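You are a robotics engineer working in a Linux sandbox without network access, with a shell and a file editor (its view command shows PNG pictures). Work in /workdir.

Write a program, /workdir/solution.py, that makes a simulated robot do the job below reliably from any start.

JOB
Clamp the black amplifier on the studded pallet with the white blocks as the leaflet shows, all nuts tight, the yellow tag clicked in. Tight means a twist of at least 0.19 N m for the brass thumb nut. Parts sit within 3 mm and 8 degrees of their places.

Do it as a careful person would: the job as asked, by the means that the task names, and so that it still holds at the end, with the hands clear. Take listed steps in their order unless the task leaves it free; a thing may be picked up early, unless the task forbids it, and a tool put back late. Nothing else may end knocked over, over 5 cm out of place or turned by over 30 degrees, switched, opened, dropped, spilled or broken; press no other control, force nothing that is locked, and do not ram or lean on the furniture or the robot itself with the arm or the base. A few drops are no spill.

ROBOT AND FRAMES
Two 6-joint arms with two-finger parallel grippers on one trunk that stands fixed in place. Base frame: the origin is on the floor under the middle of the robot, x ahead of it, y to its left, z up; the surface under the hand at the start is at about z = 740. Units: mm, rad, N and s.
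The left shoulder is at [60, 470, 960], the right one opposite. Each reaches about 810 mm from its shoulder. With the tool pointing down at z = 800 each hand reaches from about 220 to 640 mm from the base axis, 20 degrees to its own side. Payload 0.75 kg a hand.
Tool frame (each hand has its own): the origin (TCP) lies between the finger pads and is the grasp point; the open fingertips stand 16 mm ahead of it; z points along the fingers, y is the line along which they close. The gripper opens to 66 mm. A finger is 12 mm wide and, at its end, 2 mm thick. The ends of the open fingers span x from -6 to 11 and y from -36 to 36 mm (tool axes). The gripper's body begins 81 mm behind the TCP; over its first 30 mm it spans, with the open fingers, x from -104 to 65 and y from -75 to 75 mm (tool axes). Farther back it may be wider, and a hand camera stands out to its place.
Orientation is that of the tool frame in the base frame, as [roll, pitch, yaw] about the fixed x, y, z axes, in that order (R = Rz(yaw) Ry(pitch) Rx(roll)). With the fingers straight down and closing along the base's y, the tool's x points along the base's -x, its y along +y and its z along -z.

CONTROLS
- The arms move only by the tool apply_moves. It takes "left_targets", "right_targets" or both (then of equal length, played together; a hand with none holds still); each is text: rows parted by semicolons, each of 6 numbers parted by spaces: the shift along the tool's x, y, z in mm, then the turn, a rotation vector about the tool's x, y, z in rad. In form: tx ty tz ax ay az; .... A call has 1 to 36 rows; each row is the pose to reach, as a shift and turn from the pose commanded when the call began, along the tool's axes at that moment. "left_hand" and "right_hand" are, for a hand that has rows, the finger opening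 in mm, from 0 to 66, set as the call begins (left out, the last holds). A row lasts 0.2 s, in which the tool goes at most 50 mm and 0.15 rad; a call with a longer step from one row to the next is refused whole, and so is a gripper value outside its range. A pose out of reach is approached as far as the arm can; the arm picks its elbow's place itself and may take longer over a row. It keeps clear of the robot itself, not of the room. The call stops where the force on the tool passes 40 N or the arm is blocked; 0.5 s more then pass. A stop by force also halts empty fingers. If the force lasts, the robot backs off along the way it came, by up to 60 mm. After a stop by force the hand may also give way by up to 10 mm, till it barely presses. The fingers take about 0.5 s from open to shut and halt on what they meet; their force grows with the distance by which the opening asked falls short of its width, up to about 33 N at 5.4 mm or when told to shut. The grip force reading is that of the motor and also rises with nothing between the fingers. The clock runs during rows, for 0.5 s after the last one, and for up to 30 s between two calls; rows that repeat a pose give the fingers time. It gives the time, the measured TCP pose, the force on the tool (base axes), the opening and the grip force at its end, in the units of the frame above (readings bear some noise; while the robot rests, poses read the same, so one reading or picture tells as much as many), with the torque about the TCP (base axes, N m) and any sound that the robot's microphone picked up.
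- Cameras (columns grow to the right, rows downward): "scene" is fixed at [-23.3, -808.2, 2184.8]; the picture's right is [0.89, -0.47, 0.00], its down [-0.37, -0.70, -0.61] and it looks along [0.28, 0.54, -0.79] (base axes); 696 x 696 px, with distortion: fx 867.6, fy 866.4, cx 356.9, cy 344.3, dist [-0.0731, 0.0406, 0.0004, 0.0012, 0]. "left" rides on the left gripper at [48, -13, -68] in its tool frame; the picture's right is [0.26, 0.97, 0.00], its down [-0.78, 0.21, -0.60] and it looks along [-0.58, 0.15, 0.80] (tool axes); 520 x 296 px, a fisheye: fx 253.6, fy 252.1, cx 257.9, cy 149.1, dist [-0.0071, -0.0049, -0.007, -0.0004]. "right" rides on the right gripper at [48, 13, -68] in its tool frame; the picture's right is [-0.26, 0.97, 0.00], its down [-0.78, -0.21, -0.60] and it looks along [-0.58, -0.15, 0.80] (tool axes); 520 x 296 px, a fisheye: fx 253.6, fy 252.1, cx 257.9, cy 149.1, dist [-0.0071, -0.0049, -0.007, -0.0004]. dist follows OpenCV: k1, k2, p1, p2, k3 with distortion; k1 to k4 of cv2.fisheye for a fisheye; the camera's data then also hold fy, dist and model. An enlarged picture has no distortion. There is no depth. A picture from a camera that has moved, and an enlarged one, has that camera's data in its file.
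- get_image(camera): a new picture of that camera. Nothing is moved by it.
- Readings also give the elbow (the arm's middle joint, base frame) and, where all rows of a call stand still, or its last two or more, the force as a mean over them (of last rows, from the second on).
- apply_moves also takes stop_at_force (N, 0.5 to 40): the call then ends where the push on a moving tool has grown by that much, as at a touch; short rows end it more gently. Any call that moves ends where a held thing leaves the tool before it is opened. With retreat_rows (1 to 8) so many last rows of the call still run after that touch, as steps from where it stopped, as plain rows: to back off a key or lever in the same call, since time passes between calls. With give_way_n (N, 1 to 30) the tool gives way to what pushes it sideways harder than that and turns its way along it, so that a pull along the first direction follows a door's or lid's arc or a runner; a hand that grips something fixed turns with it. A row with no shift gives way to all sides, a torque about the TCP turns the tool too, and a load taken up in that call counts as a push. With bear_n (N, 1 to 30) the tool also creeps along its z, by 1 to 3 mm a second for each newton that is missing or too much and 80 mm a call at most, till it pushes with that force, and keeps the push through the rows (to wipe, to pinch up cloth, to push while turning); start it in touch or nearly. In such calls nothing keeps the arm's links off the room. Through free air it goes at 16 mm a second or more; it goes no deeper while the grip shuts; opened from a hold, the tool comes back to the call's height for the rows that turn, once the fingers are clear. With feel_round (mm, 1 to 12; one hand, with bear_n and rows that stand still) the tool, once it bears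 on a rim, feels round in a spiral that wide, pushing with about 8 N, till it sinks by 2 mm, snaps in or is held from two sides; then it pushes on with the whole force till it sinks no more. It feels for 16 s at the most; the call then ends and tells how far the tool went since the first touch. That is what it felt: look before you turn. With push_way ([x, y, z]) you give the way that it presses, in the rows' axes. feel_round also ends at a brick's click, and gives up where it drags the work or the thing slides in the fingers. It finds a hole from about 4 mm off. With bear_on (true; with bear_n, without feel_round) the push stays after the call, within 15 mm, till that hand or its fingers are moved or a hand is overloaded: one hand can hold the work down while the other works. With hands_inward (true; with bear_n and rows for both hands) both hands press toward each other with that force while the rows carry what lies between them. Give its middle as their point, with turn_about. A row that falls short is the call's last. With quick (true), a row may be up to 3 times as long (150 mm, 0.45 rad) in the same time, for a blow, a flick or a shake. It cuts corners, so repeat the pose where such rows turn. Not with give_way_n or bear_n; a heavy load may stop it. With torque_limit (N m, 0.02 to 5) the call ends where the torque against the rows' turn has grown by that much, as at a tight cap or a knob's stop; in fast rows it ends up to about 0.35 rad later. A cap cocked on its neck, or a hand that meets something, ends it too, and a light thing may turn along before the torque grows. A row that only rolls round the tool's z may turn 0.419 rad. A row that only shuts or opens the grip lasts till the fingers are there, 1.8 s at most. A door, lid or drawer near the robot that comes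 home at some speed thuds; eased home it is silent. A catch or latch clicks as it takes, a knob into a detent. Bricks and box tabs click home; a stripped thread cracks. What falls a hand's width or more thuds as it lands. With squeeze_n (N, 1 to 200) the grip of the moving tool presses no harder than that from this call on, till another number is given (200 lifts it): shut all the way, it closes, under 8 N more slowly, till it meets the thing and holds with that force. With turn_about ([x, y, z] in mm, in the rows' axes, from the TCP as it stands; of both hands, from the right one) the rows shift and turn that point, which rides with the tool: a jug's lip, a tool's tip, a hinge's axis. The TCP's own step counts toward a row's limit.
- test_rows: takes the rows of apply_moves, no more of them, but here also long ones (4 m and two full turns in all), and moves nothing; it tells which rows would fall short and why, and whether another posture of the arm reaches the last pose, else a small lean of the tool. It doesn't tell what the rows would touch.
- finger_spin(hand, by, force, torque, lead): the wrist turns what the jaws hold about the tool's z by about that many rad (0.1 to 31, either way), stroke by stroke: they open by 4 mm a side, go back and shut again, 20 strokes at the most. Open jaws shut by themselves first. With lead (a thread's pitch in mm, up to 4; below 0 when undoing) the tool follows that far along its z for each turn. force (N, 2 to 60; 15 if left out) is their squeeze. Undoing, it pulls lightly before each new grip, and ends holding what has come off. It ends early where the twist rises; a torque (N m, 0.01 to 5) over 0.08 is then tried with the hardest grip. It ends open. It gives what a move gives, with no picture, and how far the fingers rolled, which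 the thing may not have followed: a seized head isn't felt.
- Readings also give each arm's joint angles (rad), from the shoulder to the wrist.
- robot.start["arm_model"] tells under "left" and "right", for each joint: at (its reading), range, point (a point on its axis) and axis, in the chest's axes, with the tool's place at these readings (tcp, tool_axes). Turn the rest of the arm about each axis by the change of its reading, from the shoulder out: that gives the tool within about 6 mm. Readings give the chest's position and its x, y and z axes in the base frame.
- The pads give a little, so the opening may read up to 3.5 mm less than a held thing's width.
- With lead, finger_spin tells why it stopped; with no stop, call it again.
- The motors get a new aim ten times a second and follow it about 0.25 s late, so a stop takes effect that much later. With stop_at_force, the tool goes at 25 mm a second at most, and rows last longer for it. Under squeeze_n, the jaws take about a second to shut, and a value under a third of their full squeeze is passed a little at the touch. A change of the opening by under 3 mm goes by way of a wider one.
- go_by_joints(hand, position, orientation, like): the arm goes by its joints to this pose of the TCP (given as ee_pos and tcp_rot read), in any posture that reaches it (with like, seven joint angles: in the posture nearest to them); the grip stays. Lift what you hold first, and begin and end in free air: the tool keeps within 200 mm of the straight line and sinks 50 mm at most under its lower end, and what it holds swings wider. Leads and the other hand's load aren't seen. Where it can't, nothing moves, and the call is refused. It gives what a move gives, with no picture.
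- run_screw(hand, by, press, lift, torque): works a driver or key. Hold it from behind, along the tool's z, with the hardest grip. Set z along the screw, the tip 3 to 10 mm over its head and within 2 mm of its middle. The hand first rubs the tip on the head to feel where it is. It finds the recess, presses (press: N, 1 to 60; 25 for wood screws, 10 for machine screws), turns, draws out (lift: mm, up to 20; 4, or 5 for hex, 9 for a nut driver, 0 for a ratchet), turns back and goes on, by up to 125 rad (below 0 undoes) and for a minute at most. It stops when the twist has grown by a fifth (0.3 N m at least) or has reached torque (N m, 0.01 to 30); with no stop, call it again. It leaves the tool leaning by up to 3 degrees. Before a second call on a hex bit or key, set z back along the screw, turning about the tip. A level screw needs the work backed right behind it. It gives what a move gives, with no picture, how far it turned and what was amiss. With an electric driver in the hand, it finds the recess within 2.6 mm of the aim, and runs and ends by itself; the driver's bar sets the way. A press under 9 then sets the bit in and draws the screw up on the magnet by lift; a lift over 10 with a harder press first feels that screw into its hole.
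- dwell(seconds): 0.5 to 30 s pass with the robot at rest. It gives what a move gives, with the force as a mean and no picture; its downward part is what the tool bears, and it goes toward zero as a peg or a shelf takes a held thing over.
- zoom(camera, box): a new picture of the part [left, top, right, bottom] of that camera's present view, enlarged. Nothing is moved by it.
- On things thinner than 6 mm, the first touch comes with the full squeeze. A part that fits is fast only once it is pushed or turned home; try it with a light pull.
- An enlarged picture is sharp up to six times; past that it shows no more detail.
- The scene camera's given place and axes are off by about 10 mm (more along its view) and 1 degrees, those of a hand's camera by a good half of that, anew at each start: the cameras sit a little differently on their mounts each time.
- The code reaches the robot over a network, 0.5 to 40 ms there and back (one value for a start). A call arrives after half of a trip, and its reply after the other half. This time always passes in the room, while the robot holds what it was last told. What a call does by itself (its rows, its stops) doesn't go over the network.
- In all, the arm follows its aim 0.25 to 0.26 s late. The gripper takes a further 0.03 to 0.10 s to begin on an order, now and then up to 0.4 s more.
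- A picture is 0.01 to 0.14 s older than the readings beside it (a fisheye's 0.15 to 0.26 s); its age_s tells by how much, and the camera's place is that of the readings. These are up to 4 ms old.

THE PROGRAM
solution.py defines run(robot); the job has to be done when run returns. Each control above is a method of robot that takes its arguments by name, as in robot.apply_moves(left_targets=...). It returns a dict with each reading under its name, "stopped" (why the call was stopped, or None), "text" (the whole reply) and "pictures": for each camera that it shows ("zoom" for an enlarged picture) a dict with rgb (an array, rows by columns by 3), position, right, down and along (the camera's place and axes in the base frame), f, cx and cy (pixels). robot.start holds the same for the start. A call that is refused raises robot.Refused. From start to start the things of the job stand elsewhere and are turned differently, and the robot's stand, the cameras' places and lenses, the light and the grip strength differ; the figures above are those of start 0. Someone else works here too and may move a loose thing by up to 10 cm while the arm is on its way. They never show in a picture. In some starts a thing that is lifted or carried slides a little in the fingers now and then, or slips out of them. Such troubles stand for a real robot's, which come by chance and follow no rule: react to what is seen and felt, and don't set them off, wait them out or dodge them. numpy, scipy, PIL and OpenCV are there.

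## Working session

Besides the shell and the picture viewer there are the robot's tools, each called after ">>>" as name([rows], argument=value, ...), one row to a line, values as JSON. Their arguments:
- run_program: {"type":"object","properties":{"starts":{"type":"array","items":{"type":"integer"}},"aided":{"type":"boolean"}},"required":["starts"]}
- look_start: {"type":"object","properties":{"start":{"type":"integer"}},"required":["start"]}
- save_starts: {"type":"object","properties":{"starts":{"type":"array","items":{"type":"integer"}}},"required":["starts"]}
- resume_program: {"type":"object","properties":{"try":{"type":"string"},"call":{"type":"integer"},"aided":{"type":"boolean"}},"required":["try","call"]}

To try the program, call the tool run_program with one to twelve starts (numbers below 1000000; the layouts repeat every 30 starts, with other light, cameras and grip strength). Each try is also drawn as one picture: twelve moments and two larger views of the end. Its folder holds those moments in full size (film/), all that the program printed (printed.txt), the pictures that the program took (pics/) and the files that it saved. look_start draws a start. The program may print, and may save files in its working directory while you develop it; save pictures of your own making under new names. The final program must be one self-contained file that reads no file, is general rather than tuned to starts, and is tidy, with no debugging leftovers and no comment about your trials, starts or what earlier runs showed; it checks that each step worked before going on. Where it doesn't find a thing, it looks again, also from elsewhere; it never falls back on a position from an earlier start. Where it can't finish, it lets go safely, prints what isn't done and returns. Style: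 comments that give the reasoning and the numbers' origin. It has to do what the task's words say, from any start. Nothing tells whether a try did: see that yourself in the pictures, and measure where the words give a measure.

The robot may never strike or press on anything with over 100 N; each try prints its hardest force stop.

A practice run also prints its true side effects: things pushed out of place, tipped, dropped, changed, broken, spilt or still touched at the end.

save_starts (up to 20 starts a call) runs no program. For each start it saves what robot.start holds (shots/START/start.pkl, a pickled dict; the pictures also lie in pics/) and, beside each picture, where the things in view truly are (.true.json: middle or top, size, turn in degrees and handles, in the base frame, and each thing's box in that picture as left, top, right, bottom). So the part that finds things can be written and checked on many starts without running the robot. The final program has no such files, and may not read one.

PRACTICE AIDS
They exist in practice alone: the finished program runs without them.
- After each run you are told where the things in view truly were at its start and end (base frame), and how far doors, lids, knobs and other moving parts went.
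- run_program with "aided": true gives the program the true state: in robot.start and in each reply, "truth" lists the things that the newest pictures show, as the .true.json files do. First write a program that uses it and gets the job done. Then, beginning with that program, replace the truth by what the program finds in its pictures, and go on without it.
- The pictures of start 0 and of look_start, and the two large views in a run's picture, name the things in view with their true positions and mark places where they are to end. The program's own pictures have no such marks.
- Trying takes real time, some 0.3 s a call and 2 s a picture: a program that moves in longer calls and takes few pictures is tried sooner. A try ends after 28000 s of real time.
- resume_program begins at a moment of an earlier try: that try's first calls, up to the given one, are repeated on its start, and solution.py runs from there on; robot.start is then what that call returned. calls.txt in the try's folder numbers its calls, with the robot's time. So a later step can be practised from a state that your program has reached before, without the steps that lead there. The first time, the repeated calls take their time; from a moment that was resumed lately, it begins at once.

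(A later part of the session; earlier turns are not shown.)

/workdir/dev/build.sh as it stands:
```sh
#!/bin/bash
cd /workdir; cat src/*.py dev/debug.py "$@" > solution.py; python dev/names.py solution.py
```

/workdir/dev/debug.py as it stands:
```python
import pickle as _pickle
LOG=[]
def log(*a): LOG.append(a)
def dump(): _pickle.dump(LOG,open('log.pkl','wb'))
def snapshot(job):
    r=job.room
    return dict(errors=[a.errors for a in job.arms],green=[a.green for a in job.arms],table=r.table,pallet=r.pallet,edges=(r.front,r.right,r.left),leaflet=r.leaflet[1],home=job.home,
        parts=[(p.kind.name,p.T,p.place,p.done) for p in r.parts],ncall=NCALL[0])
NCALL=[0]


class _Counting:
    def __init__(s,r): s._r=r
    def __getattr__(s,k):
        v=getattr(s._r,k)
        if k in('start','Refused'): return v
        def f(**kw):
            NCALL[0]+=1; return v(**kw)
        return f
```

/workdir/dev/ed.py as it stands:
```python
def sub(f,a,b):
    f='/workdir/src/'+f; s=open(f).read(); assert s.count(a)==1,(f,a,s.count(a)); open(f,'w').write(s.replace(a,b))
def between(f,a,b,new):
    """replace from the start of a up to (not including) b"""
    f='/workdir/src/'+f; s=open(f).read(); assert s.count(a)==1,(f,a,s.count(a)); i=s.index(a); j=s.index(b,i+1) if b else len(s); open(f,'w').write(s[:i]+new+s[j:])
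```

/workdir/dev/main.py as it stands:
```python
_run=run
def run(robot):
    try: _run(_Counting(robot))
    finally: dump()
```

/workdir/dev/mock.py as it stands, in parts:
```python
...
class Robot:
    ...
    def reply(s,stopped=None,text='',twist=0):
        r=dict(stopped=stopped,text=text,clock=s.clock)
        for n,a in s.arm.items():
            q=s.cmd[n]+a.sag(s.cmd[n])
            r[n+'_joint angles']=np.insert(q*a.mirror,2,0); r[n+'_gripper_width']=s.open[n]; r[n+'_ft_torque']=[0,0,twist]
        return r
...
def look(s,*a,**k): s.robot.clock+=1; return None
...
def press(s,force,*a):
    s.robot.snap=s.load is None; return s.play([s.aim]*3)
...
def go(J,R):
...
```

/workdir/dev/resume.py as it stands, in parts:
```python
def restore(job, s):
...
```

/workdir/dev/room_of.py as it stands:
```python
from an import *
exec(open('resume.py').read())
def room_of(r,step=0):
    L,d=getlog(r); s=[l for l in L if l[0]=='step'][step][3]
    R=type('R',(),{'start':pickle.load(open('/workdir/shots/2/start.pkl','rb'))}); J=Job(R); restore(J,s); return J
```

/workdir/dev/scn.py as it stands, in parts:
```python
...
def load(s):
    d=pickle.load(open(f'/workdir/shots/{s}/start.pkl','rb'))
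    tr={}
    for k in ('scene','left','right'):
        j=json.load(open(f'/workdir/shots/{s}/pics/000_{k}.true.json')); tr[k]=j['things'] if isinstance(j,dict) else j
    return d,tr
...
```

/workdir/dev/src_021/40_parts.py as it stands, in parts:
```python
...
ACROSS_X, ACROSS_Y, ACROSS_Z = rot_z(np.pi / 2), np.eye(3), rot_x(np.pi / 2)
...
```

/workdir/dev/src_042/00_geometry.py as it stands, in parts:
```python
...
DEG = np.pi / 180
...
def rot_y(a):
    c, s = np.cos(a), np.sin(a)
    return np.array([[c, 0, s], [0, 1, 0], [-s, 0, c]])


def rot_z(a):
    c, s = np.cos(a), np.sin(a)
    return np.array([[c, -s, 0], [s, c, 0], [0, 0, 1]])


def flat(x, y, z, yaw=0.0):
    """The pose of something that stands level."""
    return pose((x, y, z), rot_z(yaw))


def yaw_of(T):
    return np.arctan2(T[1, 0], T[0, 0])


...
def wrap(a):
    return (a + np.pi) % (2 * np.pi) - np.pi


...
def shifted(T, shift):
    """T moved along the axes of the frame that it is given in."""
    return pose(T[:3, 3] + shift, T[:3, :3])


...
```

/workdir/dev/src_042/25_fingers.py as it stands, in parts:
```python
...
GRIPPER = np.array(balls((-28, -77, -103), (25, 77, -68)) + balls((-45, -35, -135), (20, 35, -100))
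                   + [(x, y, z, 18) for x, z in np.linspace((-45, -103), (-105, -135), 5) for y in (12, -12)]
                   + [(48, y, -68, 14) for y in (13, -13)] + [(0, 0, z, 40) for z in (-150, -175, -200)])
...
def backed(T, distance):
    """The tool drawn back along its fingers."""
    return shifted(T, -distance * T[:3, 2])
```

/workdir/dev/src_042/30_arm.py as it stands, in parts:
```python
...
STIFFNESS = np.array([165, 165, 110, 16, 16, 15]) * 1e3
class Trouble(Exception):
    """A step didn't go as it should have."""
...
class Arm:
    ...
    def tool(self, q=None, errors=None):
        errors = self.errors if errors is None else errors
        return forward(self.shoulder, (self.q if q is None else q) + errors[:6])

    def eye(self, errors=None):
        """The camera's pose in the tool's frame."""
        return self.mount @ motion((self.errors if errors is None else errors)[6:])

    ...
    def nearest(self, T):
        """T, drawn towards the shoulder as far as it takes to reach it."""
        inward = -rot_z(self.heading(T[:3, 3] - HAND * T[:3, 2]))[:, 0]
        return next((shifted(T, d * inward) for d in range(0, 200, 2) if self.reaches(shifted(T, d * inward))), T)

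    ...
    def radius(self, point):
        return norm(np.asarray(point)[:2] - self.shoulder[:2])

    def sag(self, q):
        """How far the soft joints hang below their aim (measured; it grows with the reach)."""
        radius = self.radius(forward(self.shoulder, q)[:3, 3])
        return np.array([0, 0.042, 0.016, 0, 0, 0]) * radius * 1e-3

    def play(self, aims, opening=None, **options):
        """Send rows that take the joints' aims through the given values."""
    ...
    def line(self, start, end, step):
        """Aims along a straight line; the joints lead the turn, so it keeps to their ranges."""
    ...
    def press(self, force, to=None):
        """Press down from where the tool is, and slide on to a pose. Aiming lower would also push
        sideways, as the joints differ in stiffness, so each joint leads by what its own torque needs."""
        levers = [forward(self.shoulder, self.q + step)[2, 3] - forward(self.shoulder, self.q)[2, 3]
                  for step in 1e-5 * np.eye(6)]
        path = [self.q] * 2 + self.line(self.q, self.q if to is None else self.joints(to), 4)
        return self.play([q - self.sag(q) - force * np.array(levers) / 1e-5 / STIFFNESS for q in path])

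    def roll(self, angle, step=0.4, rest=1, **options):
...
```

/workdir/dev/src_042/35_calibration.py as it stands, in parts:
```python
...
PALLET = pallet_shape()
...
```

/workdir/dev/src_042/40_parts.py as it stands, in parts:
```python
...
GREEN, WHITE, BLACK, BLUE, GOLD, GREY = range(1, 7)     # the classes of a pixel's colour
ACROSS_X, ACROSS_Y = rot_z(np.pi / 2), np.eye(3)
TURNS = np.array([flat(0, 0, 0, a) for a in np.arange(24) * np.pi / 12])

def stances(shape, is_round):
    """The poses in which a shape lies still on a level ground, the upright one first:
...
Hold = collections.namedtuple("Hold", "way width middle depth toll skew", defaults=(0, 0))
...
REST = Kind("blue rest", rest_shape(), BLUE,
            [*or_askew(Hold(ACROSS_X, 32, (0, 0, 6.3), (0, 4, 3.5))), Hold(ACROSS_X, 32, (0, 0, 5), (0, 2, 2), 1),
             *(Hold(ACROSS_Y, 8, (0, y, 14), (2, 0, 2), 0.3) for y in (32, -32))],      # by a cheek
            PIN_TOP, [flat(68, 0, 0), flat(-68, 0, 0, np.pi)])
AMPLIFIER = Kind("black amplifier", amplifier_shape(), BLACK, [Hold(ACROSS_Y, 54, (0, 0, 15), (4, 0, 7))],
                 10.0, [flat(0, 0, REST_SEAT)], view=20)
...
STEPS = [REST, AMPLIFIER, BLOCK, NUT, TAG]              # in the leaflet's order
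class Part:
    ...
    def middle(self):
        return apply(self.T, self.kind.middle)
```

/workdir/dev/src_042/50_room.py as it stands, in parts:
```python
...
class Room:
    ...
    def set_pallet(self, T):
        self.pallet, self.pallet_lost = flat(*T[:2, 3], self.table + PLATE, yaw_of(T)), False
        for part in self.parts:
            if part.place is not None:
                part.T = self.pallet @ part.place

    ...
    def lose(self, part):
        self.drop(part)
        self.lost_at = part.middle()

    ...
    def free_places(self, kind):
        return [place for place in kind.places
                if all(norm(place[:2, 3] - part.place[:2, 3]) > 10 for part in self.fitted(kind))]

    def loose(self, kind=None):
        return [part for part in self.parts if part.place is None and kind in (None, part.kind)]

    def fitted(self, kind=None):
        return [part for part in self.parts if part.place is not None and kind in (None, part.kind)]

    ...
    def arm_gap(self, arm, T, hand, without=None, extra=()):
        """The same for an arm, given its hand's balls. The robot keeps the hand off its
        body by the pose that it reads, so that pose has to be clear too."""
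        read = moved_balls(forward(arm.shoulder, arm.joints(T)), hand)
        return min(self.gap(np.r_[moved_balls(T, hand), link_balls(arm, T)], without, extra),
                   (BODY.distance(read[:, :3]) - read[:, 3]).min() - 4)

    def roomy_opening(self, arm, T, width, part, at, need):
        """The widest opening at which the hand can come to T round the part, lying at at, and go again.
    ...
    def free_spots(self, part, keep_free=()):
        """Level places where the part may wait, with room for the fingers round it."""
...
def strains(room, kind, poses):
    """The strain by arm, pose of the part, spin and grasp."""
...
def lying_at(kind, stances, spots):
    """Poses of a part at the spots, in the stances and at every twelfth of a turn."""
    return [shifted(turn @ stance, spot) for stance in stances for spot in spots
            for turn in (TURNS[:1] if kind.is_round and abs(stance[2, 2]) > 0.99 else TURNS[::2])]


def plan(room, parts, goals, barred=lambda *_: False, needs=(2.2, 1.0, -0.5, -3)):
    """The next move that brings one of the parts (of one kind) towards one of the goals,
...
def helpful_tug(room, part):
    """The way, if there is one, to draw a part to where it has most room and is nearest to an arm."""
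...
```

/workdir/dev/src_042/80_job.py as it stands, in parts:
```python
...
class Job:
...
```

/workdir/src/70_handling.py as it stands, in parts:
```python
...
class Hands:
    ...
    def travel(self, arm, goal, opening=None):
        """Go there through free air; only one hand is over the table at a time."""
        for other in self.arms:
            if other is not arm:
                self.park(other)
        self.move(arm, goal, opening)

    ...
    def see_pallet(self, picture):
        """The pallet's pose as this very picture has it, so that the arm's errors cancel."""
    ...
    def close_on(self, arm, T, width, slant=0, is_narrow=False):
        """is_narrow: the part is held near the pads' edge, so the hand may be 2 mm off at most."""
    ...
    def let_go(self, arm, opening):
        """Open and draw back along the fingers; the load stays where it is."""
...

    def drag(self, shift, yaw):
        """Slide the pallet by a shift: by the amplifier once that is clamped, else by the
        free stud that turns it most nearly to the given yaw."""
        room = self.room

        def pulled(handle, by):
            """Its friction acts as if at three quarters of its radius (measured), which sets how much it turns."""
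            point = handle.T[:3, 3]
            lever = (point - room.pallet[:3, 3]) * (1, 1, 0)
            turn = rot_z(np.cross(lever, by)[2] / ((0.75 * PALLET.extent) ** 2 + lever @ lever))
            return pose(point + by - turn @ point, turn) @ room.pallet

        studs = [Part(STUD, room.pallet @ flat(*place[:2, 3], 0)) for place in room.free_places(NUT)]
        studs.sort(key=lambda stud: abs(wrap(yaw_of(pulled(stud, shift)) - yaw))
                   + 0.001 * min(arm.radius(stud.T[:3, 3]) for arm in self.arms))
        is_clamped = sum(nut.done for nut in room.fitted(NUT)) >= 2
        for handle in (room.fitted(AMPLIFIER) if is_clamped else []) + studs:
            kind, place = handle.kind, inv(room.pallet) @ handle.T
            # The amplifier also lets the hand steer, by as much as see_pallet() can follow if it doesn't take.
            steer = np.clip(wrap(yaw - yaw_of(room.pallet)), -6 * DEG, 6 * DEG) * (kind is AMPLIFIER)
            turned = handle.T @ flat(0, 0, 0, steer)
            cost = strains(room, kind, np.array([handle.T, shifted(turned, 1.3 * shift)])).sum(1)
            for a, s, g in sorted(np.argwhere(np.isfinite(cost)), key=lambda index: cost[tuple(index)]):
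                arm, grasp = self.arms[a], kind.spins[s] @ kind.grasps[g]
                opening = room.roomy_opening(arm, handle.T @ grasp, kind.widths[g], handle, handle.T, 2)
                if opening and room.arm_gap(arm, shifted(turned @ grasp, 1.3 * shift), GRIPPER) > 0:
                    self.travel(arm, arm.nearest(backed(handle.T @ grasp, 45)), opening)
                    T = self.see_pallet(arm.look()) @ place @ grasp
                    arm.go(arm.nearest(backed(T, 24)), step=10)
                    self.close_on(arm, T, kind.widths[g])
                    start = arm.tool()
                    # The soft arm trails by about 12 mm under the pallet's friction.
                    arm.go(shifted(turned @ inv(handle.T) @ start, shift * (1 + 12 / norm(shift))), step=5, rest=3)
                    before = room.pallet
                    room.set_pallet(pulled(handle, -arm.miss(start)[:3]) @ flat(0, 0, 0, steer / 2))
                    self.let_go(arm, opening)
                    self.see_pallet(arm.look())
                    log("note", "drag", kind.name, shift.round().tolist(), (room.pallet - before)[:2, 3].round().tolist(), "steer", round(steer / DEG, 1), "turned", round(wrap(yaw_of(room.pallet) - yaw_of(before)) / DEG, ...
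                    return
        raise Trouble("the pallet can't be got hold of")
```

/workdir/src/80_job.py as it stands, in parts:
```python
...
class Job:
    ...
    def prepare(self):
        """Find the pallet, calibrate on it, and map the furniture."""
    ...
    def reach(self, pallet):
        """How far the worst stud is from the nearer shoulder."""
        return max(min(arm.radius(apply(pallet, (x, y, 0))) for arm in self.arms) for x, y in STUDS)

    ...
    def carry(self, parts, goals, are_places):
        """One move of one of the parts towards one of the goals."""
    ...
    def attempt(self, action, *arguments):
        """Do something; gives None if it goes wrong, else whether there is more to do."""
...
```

View /workdir/runs/046_start16/pics/207_zoom.png

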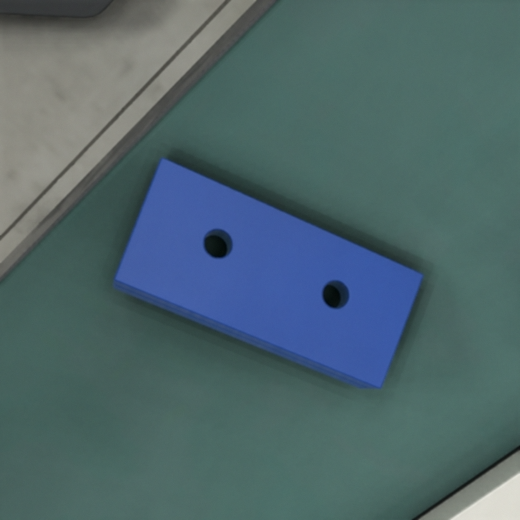

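```bash
cd /workdir/dev; cat > /tmp/e.py <<'E'
from ed import *
sub('40_parts.py','''             *(Hold(ACROSS_Y, 8, (0, y, 14), (2, 0, 2), 0.3) for y in (32, -32))],      # by a cheek
''','''             # On its back it tips by 34 degrees; then only its cross-section's diagonal is about level.
             Hold(rot_y(-np.arctan2(18.15, 32)) @ ACROSS_X, 36, (0, 0, 9), (3.5, 2, 3.5), 1),
             *(Hold(ACROSS_Y, 8, (0, y, 14), (2, 0, 2), 0.3) for y in (32, -32))],      # by a cheek
''')
E
PYTHONPATH=. python /tmp/e.py; cat > stancefuzz.py <<'E'
from room_of import *
import time,sys,multiprocessing as mp
R=type('R',(),{'start':pickle.load(open('/workdir/shots/2/start.pkl','rb'))})
def one(job):
    run,k,si,seed=job; rng=np.random.default_rng(seed)
    L=pickle.load(open(f'/workdir/runs/{run}/log.pkl','rb')); kind=STEPS[k]
    steps=[l[3] for l in L if l[0]=='step']
    s=[s for s in steps if any(p[0]==kind.name and p[2] is None for p in s['parts'])][-1 if seed%2 else 0]
    J=Job(R); restore(J,s); room=J.room; p=room.loose(kind)[0]
    if seed%2==0 and J.reach(room.pallet)>590: s=[s for s in steps if any(p[0]==kind.name and p[2] is None for p in s['parts'])][-1]; J=Job(R); restore(J,s); room=J.room; p=room.loose(kind)[0]
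    spots=room.free_spots(p); spots=spots[np.array([min(a.radius(x) for a in room.arms) for x in spots])<620]
    spot=spots[rng.integers(len(spots))]
    p.T=shifted(flat(0,0,0,rng.uniform(0,6.28))@kind.stances[si],spot)
    goals=[room.pallet@x for x in room.free_places(kind)]; t=time.time(); n=0; res='?'
    for n in range(7):
        m=plan(room,[p],goals)
        if m is None: res='tug' if helpful_tug(room,p) else 'NONE'; break
        if m.is_last: res='ok'; break
        p.T=m.target; p.stops.append(p.middle())
    return kind.name,si,res,n,spot.round().tolist(),round(time.time()-t)
if __name__=='__main__':
    ks=[int(a) for a in sys.argv[2:]]; N=int(sys.argv[1])
    jobs=[(['046_start22','046_start13','046_start11'][i%3],k,si,i+17*si) for k in ks for si in range(1,len(STEPS[k].stances)) for i in range(N)]
    out=collections.defaultdict(list)
    with mp.Pool() as P:
        for r in P.imap(one,jobs): out[r[:2]].append(r[2:])
    for (name,si),v in out.items():
        kind=[k for k in STEPS if k.name==name][0]
        print(name,kind.stances[si][2,:3].round(2),' '.join(f'{r[0]}{r[1]}'+('' if r[0]=='ok' else str(r[2][:2])) for r in v),'max',max(r[3] for r in v),'s')
E
nproc; time timeout 550 python stancefuzz.py 3 0 2 3 4
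```

```text
2
blue rest [1. 0. 0.] NONE0[482.0, 376.0] tug0[269.0, -75.0] NONE0[440.0, -305.0] max 1 s
blue rest [ 0.56  0.   -0.83] ok2 ok2 ok2 max 8 s
blue rest [0. 1. 0.] ok1 ok1 ok1 max 3 s
blue rest [-0.  0. -1.] ok2 ok2 ok2 max 6 s
blue rest [-0. -1.  0.] ok3 ok1 ok1 max 7 s
blue rest [-1.  0.  0.] NONE0[362.0, 376.0] ok1 ok1 max 1 s
white block [1. 0. 0.] ok1 tug0[615.0, -349.0] ok2 max 2 s
white block [0. 1. 0.] ok2 ok2 ok1 max 2 s
white block [-0.  0. -1.] ok3 ok4 ok3 max 5 s
white block [-0.   -0.73  0.69] ok0 ok1 ok1 max 1 s
white block [-1.  0.  0.] ok1 ok2 ok2 max 1 s
thumb nut [0.95 0.   0.3 ] ok1 tug0[608.0, 184.0] ok1 max 1 s
thumb nut [-0.  0. -1.] ok2 ok1 ok2 max 1 s
yellow tag [1. 0. 0.] ok1 ok0 ok2 max 1 s
yellow tag [-0.  0. -1.] ok2 ok2 ok2 max 2 s
real	0m51.332s
user	1m37.119s
sys	0m2.990s
```

```bash
cd /workdir/dev; cat > /tmp/e.py <<'E'
from ed import *
sub('40_parts.py','''ACROSS_X, ACROSS_Y = rot_z(np.pi / 2), np.eye(3)
''','''ACROSS_X, ACROSS_Y, ACROSS_Z = rot_z(np.pi / 2), np.eye(3), rot_y(np.pi / 2) @ rot_z(np.pi / 2)
''')
sub('40_parts.py','''             # On its back it tips''','''             Hold(ACROSS_Z, 18, (12, 0, 9), (3, 2, 0), 1), Hold(ACROSS_Z, 8.3, (-10, 0, 4.2), (3, 2, 0), 1),
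             # On its back it tips''')
sub('30_arm.py','''        return self.play([q - self.sag(q) - force * np.array(levers) / 1e-5 / STIFFNESS for q in path])
''','''        aims = [q - self.sag(q) - force * np.array(levers) / 1e-5 / STIFFNESS for q in path]
        return self.play(self.line(self.aim, aims[0], 48) + aims[1:])
''')
f='70_handling.py'
sub(f,'''    def drag(self, shift, yaw):
''','''    def pull(self, arm, goal, lead):
        """Draw the pallet along till the hand is at the goal. The soft arm trails under the friction,
        so its aim leads it, and by up to 15 mm (some 4 N) more each time that it falls short."""
        way = lead / norm(lead)
        for _ in range(4):
            arm.go(arm.nearest(shifted(goal, lead)), step=5, rest=3)
            miss = arm.miss(goal)[:3] * (1, 1, 0)
            log("note", "pull", lead.round().tolist(), miss.round().tolist(), arm.reply[arm.name + "_wrist_force"])
            if miss @ way < 5:
                break
            lead = lead + miss * min(1, 15 / norm(miss))

    def drag(self, shift, yaw):
''')
between(f,'''        for handle in (room.fitted(AMPLIFIER) if is_clamped''','''        raise Trouble("the pallet can't''','''        for handle in (room.fitted(AMPLIFIER) if is_clamped else []) + studs:
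            kind, place = handle.kind, inv(room.pallet) @ handle.T
            # The amplifier also lets the hand steer, by as much as see_pallet() can follow if it doesn't take.
            steer = np.clip(wrap(yaw - yaw_of(room.pallet)), -6 * DEG, 6 * DEG) * (kind is AMPLIFIER)
            turned = handle.T @ flat(0, 0, 0, steer)
            # The hand trails by at least this much with the laden pallet, and with the bare one (measured).
            lead = (25 if kind is AMPLIFIER else 12) * shift / norm(shift)
            cost = strains(room, kind, np.array([handle.T, shifted(turned, shift + 1.3 * lead)])).sum(1)
            for a, s, g in sorted(np.argwhere(np.isfinite(cost)), key=lambda index: cost[tuple(index)]):
                arm, grasp = self.arms[a], kind.spins[s] @ kind.grasps[g]
                opening = room.roomy_opening(arm, handle.T @ grasp, kind.widths[g], handle, handle.T, 2)
                if opening and room.arm_gap(arm, shifted(turned @ grasp, 1.3 * shift), GRIPPER) > 0:
                    self.travel(arm, arm.nearest(backed(handle.T @ grasp, 45)), opening)
                    T = self.see_pallet(arm.look()) @ place @ grasp
                    arm.go(arm.nearest(backed(T, 24)), step=10)
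                    self.close_on(arm, T, kind.widths[g])
                    start, before = arm.tool(), room.pallet
                    self.pull(arm, shifted(turned @ inv(handle.T) @ start, shift), lead)
                    room.set_pallet(pulled(handle, -arm.miss(start)[:3]) @ flat(0, 0, 0, steer / 2))
                    self.let_go(arm, opening)
                    moved = self.see_pallet(arm.look())[:2, 3] - before[:2, 3]
                    log("note", "drag", kind.name, shift.round().tolist(), moved.round().tolist(), "steer", round(float(steer / DEG), 1), "turned", round(float(wrap(yaw_of(room.pallet) - yaw_of(before)) / DEG), 1), "off", round(float(wrap(yaw_of(room.pallet) - yaw) / DEG), 1))
                    if norm(moved) < 3:
                        raise Trouble("the pallet doesn't move")
                    return
''')
E
PYTHONPATH=. python /tmp/e.py; time timeout 400 python stancefuzz.py 6 0; sed -n 60,107p mock.py | cut -c1-180 | grep -n "drag\|D\[" 
```

```text
blue rest [1. 0. 0.] ok2 ok2 ok2 ok2 ok2 ok2 max 8 s
blue rest [ 0.56  0.   -0.83] ok2 ok2 ok2 ok2 ok2 ok3 max 17 s
blue rest [0. 1. 0.] ok1 ok1 ok1 ok1 ok1 ok1 max 4 s
blue rest [-0.  0. -1.] ok2 ok2 ok2 ok3 ok2 ok2 max 8 s
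blue rest [-0. -1.  0.] ok3 ok1 ok1 ok1 ok2 ok1 max 8 s
blue rest [-1.  0.  0.] ok2 ok2 ok1 ok1 ok2 ok2 max 8 s
20:_drag=Hands.drag
21:def drag(s,shift,yaw):
22:    _drag(s,shift,yaw); s.arms[0].robot.notes.append(f"D{shift[:2].round().astype(int).tolist()}{wrap(yaw_of(s.room.pallet)-yaw)/DEG:.0f}")
23:Hands.drag=drag
real	2m2.092s
user	3m51.947s
sys	0m4.987s
```

```bash
cd /workdir/dev
(python mock.py $(seq 0 2 29) > /tmp/m0.txt 2>&1 &) ; python mock.py $(seq 1 2 29) > /tmp/m1.txt 2>&1; sleep 20; cat /tmp/m0.txt /tmp/m1.txt | awk '{n=0; for(i=1;i<=NF;i++) if($i ~ /^D\[/) n++; printf "%s:%d%s ", $1, n, $NF}'; grep -ci "trouble\|not done\|error" /tmp/m0.txt /tmp/m1.txt
cat > exp_stance.py <<'E'


def run(robot):
    job = Job(robot); room = job.room
    job.prepare()
    which = [2, 6, 1][int(abs(robot.start["left_ee_pos"][0]) * 10) % 3]
    rest = min(room.loose(REST), key=lambda part: job.arms[0].radius(part.middle()))
    try:
        for stance in (REST.stances[3], REST.stances[which]):
            for _ in range(4):
                if rest.T[2, :3] @ stance[2, :3] > 0.98 or rest not in room.parts:
                    break
                spots = room.free_spots(rest, [(PALLET, room.pallet)])
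                spots = spots[np.argsort(abs(np.array([job.arms[0].radius(s) for s in spots]) - 430))[:8]]
                job.carry([rest], lying_at(REST, [stance], spots), False)
    except Trouble as trouble:
        print("setup:", trouble); job.attempt(job.recover)
    print("stance", which, "lies", rest.T[2, :3].round(2), rest.middle().round(), "clock", job.arms[0].reply["clock"])
    if rest in room.parts:
        room.lose(rest)
    job.run()
    for l in LOG:
        if l[0] == "note" and l[1] == "drag": print(*l[2:])
    print("rest moves", [l[3][2, :3].round(1).tolist() for l in LOG if l[0] == "move" and "rest" in l[1]])
E
cat main.py >> exp_stance.py; cd ..; ./dev/build.sh dev/exp_stance.py; python - <<'E'
import pickle,glob
for s in (13,16,22,11,28,7,15,2,6):
    try: d=pickle.load(open(f'/workdir/shots/{s}/start.pkl','rb')); print(s,[2,6,1][int(abs(d['left_ee_pos'][0])*10)%3],end='; ')
    except Exception as e: print(s,'-',end='; ')
E
```

```text
0:0[] 2:0[] 4:0[] 6:0pull log("note",:0"_wrist_force"]) ~~~~~~~~~^^^^^^^^^^^^^^^^^^^^^^^^^^^:0~~~~~~~~~^^^^^^^^^^^^^^^^^^^^^^^^^^^ KeyError::0'left_wrist_force' ['fitting:0tag'] 8:0pull log("note",:0"_wrist_force"]) ~~~~~~~~~^^^^^^^^^^^^^^^^^^^^^^^^^^^:0~~~~~~~~~^^^^^^^^^^^^^^^^^^^^^^^^^^^ KeyError::0'right_wrist_force' ['fitting:0tag'] 10:0pull log("note",:0"_wrist_force"]) ~~~~~~~~~^^^^^^^^^^^^^^^^^^^^^^^^^^^:0~~~~~~~~~^^^^^^^^^^^^^^^^^^^^^^^^^^^ KeyError::0'left_wrist_force' ['fitting:0tag'] 12:0[] 14:0pull log("note",:0"_wrist_force"]) ~~~~~~~~~^^^^^^^^^^^^^^^^^^^^^^^^^^^:0~~~~~~~~~^^^^^^^^^^^^^^^^^^^^^^^^^^^ KeyError::0'right_wrist_force' ['fitting:0tag'] 16:0pull log("note",:0"_wrist_force"]) ~~~~~~~~~^^^^^^^^^^^^^^^^^^^^^^^^^^^:0~~~~~~~~~^^^^^^^^^^^^^^^^^^^^^^^^^^^ KeyError::0'left_wrist_force' ['fitting:0tag']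 18:0[] 20:0pull log("note",:0"_wrist_force"]) ~~~~~~~~~^^^^^^^^^^^^^^^^^^^^^^^^^^^:0~~~~~~~~~^^^^^^^^^^^^^^^^^^^^^^^^^^^ KeyError::0'right_wrist_force' ['fitting:0tag'] 22:0pull log("note",:0"_wrist_force"]) ~~~~~~~~~^^^^^^^^^^^^^^^^^^^^^^^^^^^:0~~~~~~~~~^^^^^^^^^^^^^^^^^^^^^^^^^^^ KeyError::0'left_wrist_force' ['fitting:0tag'] 24:0pull log("note",:0"_wrist_force"]) ~~~~~~~~~^^^^^^^^^^^^^^^^^^^^^^^^^^^:0~~~~~~~~~^^^^^^^^^^^^^^^^^^^^^^^^^^^ KeyError::0'left_wrist_force' ['fitting:0tag'] 26:0[] 28:0pull log("note",:0"_wrist_force"]) ~~~~~~~~~^^^^^^^^^^^^^^^^^^^^^^^^^^^:0~~~~~~~~~^^^^^^^^^^^^^^^^^^^^^^^^^^^ KeyError::0'right_wrist_force' ['fitting:0tag'] 1:0pull log("note",:0"_wrist_force"]) ~~~~~~~~~^^^^^^^^^^^^^^^^^^^^^^^^^^^:0~~~~~~~~~^^^^^^^^^^^^^^^^^^^^^^^^^^^ KeyError::0'left_wrist_force' ['fitting:0tag'] 3:0[] 5:0pull log("note",:0"_wrist_force"]) ~~~~~~~~~^^^^^^^^^^^^^^^^^^^^^^^^^^^:0~~~~~~~~~^^^^^^^^^^^^^^^^^^^^^^^^^^^ KeyError::0'left_wrist_force' ['fitting:0tag'] 7:0pull log("note",:0"_wrist_force"]) ~~~~~~~~~^^^^^^^^^^^^^^^^^^^^^^^^^^^:0~~~~~~~~~^^^^^^^^^^^^^^^^^^^^^^^^^^^ KeyError::0'right_wrist_force' ['fitting:0tag'] 9:0pull log("note",:0"_wrist_force"]) ~~~~~~~~~^^^^^^^^^^^^^^^^^^^^^^^^^^^:0~~~~~~~~~^^^^^^^^^^^^^^^^^^^^^^^^^^^ KeyError::0'left_wrist_force' ['fitting:0tag'] 11:0pull log("note",:0"_wrist_force"]) ~~~~~~~~~^^^^^^^^^^^^^^^^^^^^^^^^^^^:0~~~~~~~~~^^^^^^^^^^^^^^^^^^^^^^^^^^^ KeyError::0'right_wrist_force' ['fitting:0tag'] 13:0pull log("note",:0"_wrist_force"]) ~~~~~~~~~^^^^^^^^^^^^^^^^^^^^^^^^^^^:0~~~~~~~~~^^^^^^^^^^^^^^^^^^^^^^^^^^^ KeyError::0'right_wrist_force' ['fitting:0tag'] 15:0pull log("note",:0"_wrist_force"]) ~~~~~~~~~^^^^^^^^^^^^^^^^^^^^^^^^^^^:0~~~~~~~~~^^^^^^^^^^^^^^^^^^^^^^^^^^^ KeyError::0'right_wrist_force' ['fitting:0tag'] 17:0pull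 log("note",:0"_wrist_force"]) ~~~~~~~~~^^^^^^^^^^^^^^^^^^^^^^^^^^^:0~~~~~~~~~^^^^^^^^^^^^^^^^^^^^^^^^^^^ KeyError::0'right_wrist_force' ['fitting:0tag'] 19:0pull log("note",:0"_wrist_force"]) ~~~~~~~~~^^^^^^^^^^^^^^^^^^^^^^^^^^^:0~~~~~~~~~^^^^^^^^^^^^^^^^^^^^^^^^^^^ KeyError::0'right_wrist_force' ['fitting:0tag'] 21:0[] 23:0pull log("note",:0"_wrist_force"]) ~~~~~~~~~^^^^^^^^^^^^^^^^^^^^^^^^^^^:0~~~~~~~~~^^^^^^^^^^^^^^^^^^^^^^^^^^^ KeyError::0'right_wrist_force' ['fitting:0tag'] 25:0pull log("note",:0"_wrist_force"]) ~~~~~~~~~^^^^^^^^^^^^^^^^^^^^^^^^^^^:0~~~~~~~~~^^^^^^^^^^^^^^^^^^^^^^^^^^^ KeyError::0'left_wrist_force' ['fitting:0tag'] 27:0[] 29:0[] /tmp/m0.txt:9
/tmp/m1.txt:11
13 1; 16 6; 22 1; 11 6; 28 6; 7 1; 15 1; 2 6; 6 1; 
```

```bash
cd /workdir/dev; sed -i 's/arm.reply\[arm.name + "_wrist_force"\])/arm.reply.get(arm.name + "_wrist_force"))/' ../src/70_handling.py
(python mock.py $(seq 0 2 29) > /tmp/m0.txt 2>&1 &) ; python mock.py $(seq 1 2 29) > /tmp/m1.txt 2>&1; sleep 20; cat /tmp/m0.txt /tmp/m1.txt | awk '{n=0; for(i=1;i<=NF;i++) if($i ~ /^D\[/) n++; printf "%s:%d%s ", $1, n, $NF}' | cut -c1-900; grep -ci "trouble\|not done\|error" /tmp/m0.txt /tmp/m1.txt; grep -o "OUT\|JUMP[0-9]\|gap-[0-9]*" /tmp/m0.txt /tmp/m1.txt | sort | uniq -c
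sed -i 's/which = \[2, 6, 1\]\[.*/which = [2, 6, 2, 1][int(abs(robot.start["left_ee_pos"][0]) * 10) % 4]/' exp_stance.py; cd ..; ./dev/build.sh dev/exp_stance.py; python - <<'E'
import pickle,glob
for s in range(30):
    try: d=pickle.load(open(f'/workdir/shots/{s}/start.pkl','rb')); print(s,[2,6,2,1][int(abs(d['left_ee_pos'][0])*10)%4],end='; ')
    except Exception as e: print(s,'-',end='; ')
E
```

```text
0:0[] 2:0[] 4:0[] 6:3[] 8:2[] 10:2[] 12:0[] 14:2[] 16:5[] 18:0[] 20:2[] 22:5[] 24:2[] 26:0[] 28:3[] 1:2[] 3:0[] 5:2[] 7:3[] 9:2[] 11:3[] 13:5[] 15:3[] 17:3[] 19:2[] 21:0[] 23:3[] 25:2[] 27:0[] 29:0[] 
/tmp/m0.txt:0
/tmp/m1.txt:0
0 2; 1 6; 2 2; 3 1; 4 2; 5 2; 6 1; 7 2; 8 6; 9 2; 10 2; 11 2; 12 6; 13 1; 14 2; 15 6; 16 6; 17 1; 18 6; 19 2; 20 6; 21 2; 22 6; 23 2; 24 6; 25 6; 26 2; 27 2; 28 6; 29 2; 
```

>>> run_program(starts=[11,7,16,22,13,6])

```text
start 11: the program ran to its end; ended at 1836 s after 1035 calls; force stops 0; side effects: none; picture: runs/047_start11/film.png
truly, at the start (base frame, mm): studded pallet middle [498.0, -11.0, 762.0], turned -91.0 degrees; blue rest middle [364.0, 264.0, 749.0], turned 34.0 degrees; blue rest middle [444.0, 197.0, 749.0], turned 154.0 degrees; black amplifier middle [570.0, 239.0, 754.0], turned -107.0 degrees; white clamp block middle [386.0, -242.0, 749.0], turned 164.0 degrees; white clamp block middle [686.0, -176.0, 749.0], turned -104.0 degrees; white clamp block middle [602.0, -214.0, 749.0], turned -57.0 degrees; white clamp block middle [513.0, -233.0, 749.0], turned -138.0 degrees; brass thumb nut middle [682.0, -105.0, 754.0], turned 2.0 degrees; brass thumb nut middle [564.0, -333.0, 754.0], turned -165.0 degrees; brass thumb nut middle [455.0, -215.0, 754.0], turned 13.0 degrees; brass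 thumb nut middle [370.0, -369.0, 754.0], turned -153.0 degrees; yellow code tag middle [449.0, 317.0, 748.0], turned -41.0 degrees
truly, at the end (base frame, mm): studded pallet middle [491.0, 4.0, 762.0], turned -88.0 degrees; blue rest middle [493.0, -58.0, 761.0], turned -88.0 degrees; blue rest middle [490.0, 79.0, 761.0], turned 91.0 degrees; black amplifier middle [492.0, 11.0, 775.0], turned -88.0 degrees; white clamp block middle [537.0, -30.0, 761.0], turned 92.0 degrees; white clamp block middle [534.0, 54.0, 761.0], turned 92.0 degrees; white clamp block middle [449.0, -32.0, 761.0], turned -88.0 degrees; white clamp block middle [447.0, 52.0, 761.0], turned -88.0 degrees; brass thumb nut middle [539.0, 54.0, 784.0], turned 14.0 degrees; brass thumb nut middle [443.0, -33.0, 784.0], turned -138.0 degrees; brass thumb nut middle [441.0, 51.0, 784.0], turned 25.0 degrees; brass thumb nut middle [542.0, -30.0, 784.0], turned -137.0 degrees; yellow code tag middle [416.0, -99.0, 760.0], turned -145.0 degrees
stance 2 lies [ 0.56  0.   -0.83] [382. 235. 748.] clock 312.1
Trouble: a white block isn't where it was
Done.
stud [-37.0, 0.0, 0.0] [-33.0, -11.0] steer 0.0 turned -2.5 off -2.4
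stud [-38.0, 10.0, 0.0] [-35.0, 21.0] steer 0.0 turned 2.4 off -0.1
stud [-45.0, 0.0, 0.0] [-45.0, 10.0] steer 0.0 turned 6.0 off 5.9
stud [-10.0, -10.0, 0.0] [-15.0, -17.0] steer -0.0 turned 1.1 off 7.0
black amplifier [44.0, -3.0, 0.0] [46.0, -13.0] steer -3.8 turned -4.5 off -0.8
black amplifier [42.0, 2.0, 0.0] [46.0, 12.0] steer 0.8 turned 1.6 off 0.8
black amplifier [37.0, -7.0, 0.0] [41.0, 7.0] steer -0.8 turned 1.1 off 2.2
rest moves [[0.0, 0.0, 1.0], [0.0, 0.0, 1.0], [0.0, 1.0, 0.0], [0.0, 0.0, 1.0], [0.0, 0.0, 1.0], [0.6, 0.0, -0.8], [0.6, 0.0, -0.8], [0.0, -1.0, 0.0], [0.0, 0.0, 1.0]]

start 7: the program ran to its end; ended at 1658 s after 908 calls; force stops 0; side effects: none; picture: runs/047_start7/film.png
truly, at the start (base frame, mm): studded pallet middle [447.0, -7.0, 762.0], turned -90.0 degrees; blue rest middle [350.0, 273.0, 749.0], turned 151.0 degrees; blue rest middle [341.0, 181.0, 749.0], turned 77.0 degrees; black amplifier middle [492.0, 242.0, 754.0], turned -77.0 degrees; white clamp block middle [309.0, -255.0, 749.0], turned -146.0 degrees; white clamp block middle [457.0, -268.0, 749.0], turned -8.0 degrees; white clamp block middle [603.0, -203.0, 749.0], turned -42.0 degrees; white clamp block middle [322.0, -329.0, 749.0], turned 0.0 degrees; brass thumb nut middle [620.0, 9.0, 754.0], turned -48.0 degrees; brass thumb nut middle [501.0, -205.0, 754.0], turned -66.0 degrees; brass thumb nut middle [393.0, -188.0, 754.0], turned 164.0 degrees; brass thumb nut middle [559.0, -313.0, 754.0], turned 97.0 degrees; yellow code tag middle [620.0, 240.0, 748.0], turned 86.0 degrees
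truly, at the end (base frame, mm): studded pallet middle [434.0, -20.0, 762.0], turned -92.0 degrees; blue rest middle [432.0, -82.0, 761.0], turned -92.0 degrees; blue rest middle [437.0, 55.0, 761.0], turned 87.0 degrees; black amplifier middle [435.0, -14.0, 775.0], turned -92.0 degrees; white clamp block middle [477.0, -56.0, 761.0], turned 88.0 degrees; white clamp block middle [389.0, -54.0, 761.0], turned -93.0 degrees; white clamp block middle [480.0, 27.0, 761.0], turned 88.0 degrees; white clamp block middle [392.0, 30.0, 761.0], turned -91.0 degrees; brass thumb nut middle [485.0, 27.0, 784.0], turned -145.0 degrees; brass thumb nut middle [383.0, -54.0, 784.0], turned -59.0 degrees; brass thumb nut middle [482.0, -57.0, 784.0], turned 98.0 degrees; brass thumb nut middle [386.0, 30.0, 784.0], turned -15.0 degrees; yellow code tag middle [352.0, -118.0, 760.0], turned 23.0 degrees
stance 2 lies [ 0.56  0.   -0.83] [580. 301. 749.] clock 285.3
Done.
stud [-35.0, -5.0, 0.0] [-33.0, -15.0] steer 0.0 turned -1.9 off -1.9
stud [-35.0, 10.0, 0.0] [-33.0, 19.0] steer 0.0 turned 2.1 off 0.4
black amplifier [31.0, -2.0, 0.0] [39.0, -14.0] steer -1.5 turned -2.1 off -0.8
black amplifier [25.0, 6.0, 0.0] [26.0, -6.0] steer 0.8 turned -1.1 off -2.1
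rest moves [[0.0, 0.0, 1.0], [0.0, 1.0, 0.0], [0.0, 0.0, 1.0], [0.6, 0.0, -0.8], [0.0, 1.0, 0.0], [0.0, 0.0, 1.0]]

start 16: the program ran to its end; ended at 682 s after 328 calls; force stops 0; side effects: none; picture: runs/047_start16/film.png
truly, at the start (base frame, mm): studded pallet middle [523.0, 12.0, 762.0], turned -89.0 degrees; blue rest middle [350.0, 220.0, 749.0], turned 178.0 degrees; blue rest middle [331.0, 58.0, 749.0], turned 132.0 degrees; black amplifier middle [459.0, 310.0, 754.0], turned 78.0 degrees; white clamp block middle [320.0, -123.0, 749.0], turned 116.0 degrees; white clamp block middle [567.0, -275.0, 749.0], turned -65.0 degrees; white clamp block middle [578.0, -198.0, 749.0], turned -13.0 degrees; white clamp block middle [642.0, -234.0, 749.0], turned 35.0 degrees; brass thumb nut middle [514.0, -251.0, 754.0], turned -130.0 degrees; brass thumb nut middle [480.0, -193.0, 754.0], turned -178.0 degrees; brass thumb nut middle [292.0, -65.0, 754.0], turned -84.0 degrees; brass thumb nut middle [351.0, -254.0, 754.0], turned 25.0 degrees; yellow code tag middle [638.0, 330.0, 748.0], turned 119.0 degrees
truly, at the end (base frame, mm): studded pallet middle [523.0, 12.0, 762.0], turned -89.0 degrees; blue rest middle [573.0, 374.0, 749.0], turned 90.0 degrees; blue rest middle [302.0, 343.0, 749.0], turned 60.0 degrees; black amplifier middle [447.0, 322.0, 754.0], turned 78.0 degrees; white clamp block middle [320.0, -123.0, 749.0], turned 116.0 degrees; white clamp block middle [567.0, -275.0, 749.0], turned -65.0 degrees; white clamp block middle [578.0, -198.0, 749.0], turned -13.0 degrees; white clamp block middle [642.0, -234.0, 749.0], turned 35.0 degrees; brass thumb nut middle [514.0, -251.0, 754.0], turned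 -130.0 degrees; brass thumb nut middle [480.0, -193.0, 754.0], turned -178.0 degrees; brass thumb nut middle [292.0, -65.0, 754.0], turned -84.0 degrees; brass thumb nut middle [351.0, -254.0, 754.0], turned 25.0 degrees; yellow code tag middle [638.0, 330.0, 748.0], turned 119.0 degrees
setup: the right arm was stopped: stopped in row 8 (right hand): the held thing left the tool; the commanded pose is now the measured one
stance 6 lies [0. 1. 0.] [304. 133. 777.] clock 250.7
Trouble: no grasp gets at a black amplifier where it lay
Trouble: no grasp gets at a black amplifier where it lay
Trouble: no grasp gets at a black amplifier where it lay
Trouble: the left arm was stopped: stopped in row 13 (left hand): the held thing left the tool; the commanded pose is now the measured one
Trouble: no grasp gets at a black amplifier where it lay
Trouble: no grasp gets at a black amplifier where it lay
Trouble: no grasp gets at a black amplifier where it lay
Trouble: no grasp gets at a black amplifier where it lay
Not done: fitting a blue rest, fitting a blue rest, fitting a black amplifier, fitting a white block, fitting a white block, fitting a white block, fitting a white block, fitting a thumb nut, fitting a thumb nut, fitting a thumb nut, fitting a thumb nut, fitting a yellow tag
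rest moves [[0.0, 0.0, 1.0], [0.0, 1.0, 0.0], [0.0, 0.0, 1.0], [0.0, 0.0, 1.0], [-0.0, 0.0, -1.0], [0.0, -1.0, 0.0], [0.0, 0.0, 1.0], [0.0, 0.0, 1.0]]

start 22: the program ran to its end; ended at 1923 s after 1060 calls; force stops 0; side effects: none; picture: runs/047_start22/film.png
truly, at the start (base frame, mm): studded pallet middle [488.0, 32.0, 762.0], turned -178.0 degrees; blue rest middle [324.0, 368.0, 749.0], turned 127.0 degrees; blue rest middle [370.0, 279.0, 749.0], turned -38.0 degrees; black amplifier middle [533.0, 269.0, 754.0], turned -152.0 degrees; white clamp block middle [297.0, -150.0, 749.0], turned -76.0 degrees; white clamp block middle [332.0, -213.0, 749.0], turned -42.0 degrees; white clamp block middle [431.0, -184.0, 749.0], turned -90.0 degrees; white clamp block middle [304.0, -44.0, 749.0], turned -86.0 degrees; brass thumb nut middle [439.0, -243.0, 754.0], turned -98.0 degrees; brass thumb nut middle [572.0, -149.0, 754.0], turned -107.0 degrees; brass thumb nut middle [364.0, -270.0, 754.0], turned -2.0 degrees; brass thumb nut middle [489.0, -210.0, 754.0], turned -21.0 degrees; yellow code tag middle [679.0, 272.0, 748.0], turned 136.0 degrees
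truly, at the end (base frame, mm): studded pallet middle [475.0, 23.0, 762.0], turned 179.0 degrees; blue rest middle [550.0, 22.0, 761.0], turned 0.0 degrees; blue rest middle [414.0, 24.0, 761.0], turned 179.0 degrees; black amplifier middle [483.0, 23.0, 775.0], turned 180.0 degrees; white clamp block middle [524.0, 66.0, 761.0], turned 179.0 degrees; white clamp block middle [439.0, -20.0, 761.0], turned -2.0 degrees; white clamp block middle [524.0, -21.0, 761.0], turned -2.0 degrees; white clamp block middle [441.0, 67.0, 761.0], turned -179.0 degrees; brass thumb nut middle [523.0, -27.0, 784.0], turned -106.0 degrees; brass thumb nut middle [525.0, 72.0, 784.0], turned -89.0 degrees; brass thumb nut middle [441.0, 73.0, 784.0], turned 19.0 degrees; brass thumb nut middle [439.0, -26.0, 784.0], turned 57.0 degrees; yellow code tag middle [375.0, 102.0, 760.0], turned -105.0 degrees
stance 6 lies [-1.  0.  0.] [482. 374. 755.] clock 366.2
Trouble: the left fingers closed to 15.3 mm instead of 8.0
Done.
stud [-43.0, 0.0, 0.0] [-41.0, 11.0] steer 0.0 turned 4.0 off 4.2
stud [-25.0, -25.0, 0.0] [-29.0, -36.0] steer -0.0 turned -1.4 off 2.8
stud [-25.0, -10.0, 0.0] [-26.0, -19.0] steer -0.0 turned -1.7 off 1.0
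black amplifier [33.0, 13.0, 0.0] [33.0, 11.0] steer -0.4 turned -2.5 off -2.0
black amplifier [32.0, 14.0, 0.0] [36.0, 11.0] steer 2.0 turned 0.4 off -1.9
black amplifier [30.0, 17.0, 0.0] [28.0, 13.0] steer 1.9 turned -0.7 off -2.6
rest moves [[0.0, 0.0, 1.0], [0.0, 0.0, 1.0], [0.0, 1.0, 0.0], [0.0, 1.0, 0.0], [0.0, 0.0, 1.0], [-1.0, 0.0, 0.0], [-1.0, 0.0, 0.0], [-1.0, 0.0, 0.0], [-1.0, 0.0, 0.0], [0.0, 0.0, 1.0]]

start 13: the program ran to its end; ended at 1739 s after 972 calls; force stops 0; side effects: none; picture: runs/047_start13/film.png
truly, at the start (base frame, mm): studded pallet middle [511.0, -9.0, 762.0], turned 83.0 degrees; blue rest middle [310.0, 322.0, 749.0], turned -160.0 degrees; blue rest middle [317.0, 147.0, 749.0], turned -13.0 degrees; black amplifier middle [493.0, 275.0, 754.0], turned 154.0 degrees; white clamp block middle [304.0, -126.0, 749.0], turned -11.0 degrees; white clamp block middle [344.0, -334.0, 749.0], turned -17.0 degrees; white clamp block middle [553.0, -338.0, 749.0], turned -179.0 degrees; white clamp block middle [371.0, -265.0, 749.0], turned 46.0 degrees; brass thumb nut middle [471.0, -218.0, 754.0], turned -14.0 degrees; brass thumb nut middle [561.0, -290.0, 754.0], turned 62.0 degrees; brass thumb nut middle [503.0, -276.0, 754.0], turned -6.0 degrees; brass thumb nut middle [560.0, -224.0, 754.0], turned 46.0 degrees; yellow code tag middle [677.0, 252.0, 748.0], turned 31.0 degrees; leaflet middle [800.0, -98.0, 873.0], turned -90.0 degrees
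truly, at the end (base frame, mm): studded pallet middle [497.0, 1.0, 762.0], turned 86.0 degrees; blue rest middle [492.0, -74.0, 761.0], turned -94.0 degrees; blue rest middle [501.0, 63.0, 761.0], turned 86.0 degrees; black amplifier middle [497.0, -6.0, 775.0], turned 86.0 degrees; white clamp block middle [450.0, -44.0, 761.0], turned -94.0 degrees; white clamp block middle [543.0, 33.0, 761.0], turned 85.0 degrees; white clamp block middle [456.0, 39.0, 761.0], turned -93.0 degrees; white clamp block middle [537.0, -50.0, 761.0], turned 87.0 degrees; brass thumb nut middle [445.0, -44.0, 784.0], turned -7.0 degrees; brass thumb nut middle [543.0, -51.0, 784.0], turned 132.0 degrees; brass thumb nut middle [450.0, 40.0, 784.0], turned 10.0 degrees; brass thumb nut middle [548.0, 33.0, 784.0], turned 48.0 degrees; yellow code tag middle [582.0, 97.0, 760.0], turned 12.0 degrees
stance 1 lies [1. 0. 0.] [392. 206. 757.] clock 313.5
Trouble: a blue rest isn't where it was
Done.
stud [-42.0, 10.0, 0.0] [-36.0, -2.0] steer 0.0 turned -3.7 off -3.7
stud [-45.0, 15.0, 0.0] [-43.0, 27.0] steer 0.0 turned 3.2 off -0.5
stud [-45.0, 0.0, 0.0] [-41.0, 10.0] steer 0.0 turned 4.2 off 3.7
black amplifier [41.0, -9.0, 0.0] [44.0, -1.0] steer -6.0 turned -3.3 off 2.6
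black amplifier [39.0, -13.0, 0.0] [39.0, -9.0] steer -2.6 turned -0.4 off 2.5
black amplifier [40.0, -16.0, 0.0] [38.0, -11.0] steer -2.5 turned 0.4 off 3.2
rest moves [[0.0, 0.0, 1.0], [0.0, 1.0, 0.0], [0.0, 1.0, 0.0], [0.0, 0.0, 1.0], [0.0, 0.0, 1.0], [-0.0, 0.0, -1.0], [0.0, 1.0, 0.0], [0.0, 0.0, 1.0]]

start 6: the program ran to its end; ended at 1952 s after 1045 calls; force stops 0; side effects: none; picture: runs/047_start6/film.png
truly, at the start (base frame, mm): studded pallet middle [437.0, 56.0, 762.0], turned -89.0 degrees; blue rest middle [367.0, 352.0, 749.0], turned -59.0 degrees; blue rest middle [713.0, 351.0, 749.0], turned -113.0 degrees; black amplifier middle [547.0, 312.0, 754.0], turned -96.0 degrees; white clamp block middle [317.0, -151.0, 749.0], turned -34.0 degrees; white clamp block middle [404.0, -172.0, 749.0], turned -2.0 degrees; white clamp block middle [481.0, -225.0, 749.0], turned -175.0 degrees; white clamp block middle [448.0, -280.0, 749.0], turned -21.0 degrees; brass thumb nut middle [632.0, -9.0, 754.0], turned 109.0 degrees; brass thumb nut middle [303.0, -295.0, 754.0], turned -126.0 degrees; brass thumb nut middle [539.0, -127.0, 754.0], turned -130.0 degrees; brass thumb nut middle [591.0, -177.0, 754.0], turned -75.0 degrees; yellow code tag middle [634.0, 135.0, 748.0], turned -111.0 degrees
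truly, at the end (base frame, mm): studded pallet middle [413.0, 65.0, 762.0], turned -89.0 degrees; blue rest middle [415.0, 3.0, 761.0], turned -89.0 degrees; blue rest middle [412.0, 140.0, 761.0], turned 91.0 degrees; black amplifier middle [414.0, 71.0, 775.0], turned -89.0 degrees; white clamp block middle [371.0, 29.0, 761.0], turned -89.0 degrees; white clamp block middle [457.0, 114.0, 761.0], turned 91.0 degrees; white clamp block middle [369.0, 112.0, 761.0], turned -89.0 degrees; white clamp block middle [458.0, 31.0, 761.0], turned 92.0 degrees; brass thumb nut middle [461.0, 115.0, 784.0], turned -109.0 degrees; brass thumb nut middle [365.0, 29.0, 784.0], turned -154.0 degrees; brass thumb nut middle [363.0, 113.0, 784.0], turned -156.0 degrees; brass thumb nut middle [463.0, 31.0, 784.0], turned -90.0 degrees; yellow code tag middle [338.0, -38.0, 760.0], turned -170.0 degrees
stance 1 lies [1. 0. 0.] [416. 323. 756.] clock 311.0
Trouble: a thumb nut doesn't sit right
Done.
stud [-45.0, 10.0, 0.0] [-45.0, 20.0] steer 0.0 turned 3.8 off 3.7
black amplifier [25.0, -15.0, 0.0] [37.0, -26.0] steer -2.8 turned -2.5 off 0.1
rest moves [[0.0, 0.0, 1.0], [0.0, 1.0, 0.0], [0.0, 1.0, 0.0], [0.0, 0.0, 1.0], [0.0, 0.0, 1.0], [1.0, 0.0, 0.0], [0.0, 1.0, 0.0], [0.0, 0.0, 1.0]]
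```

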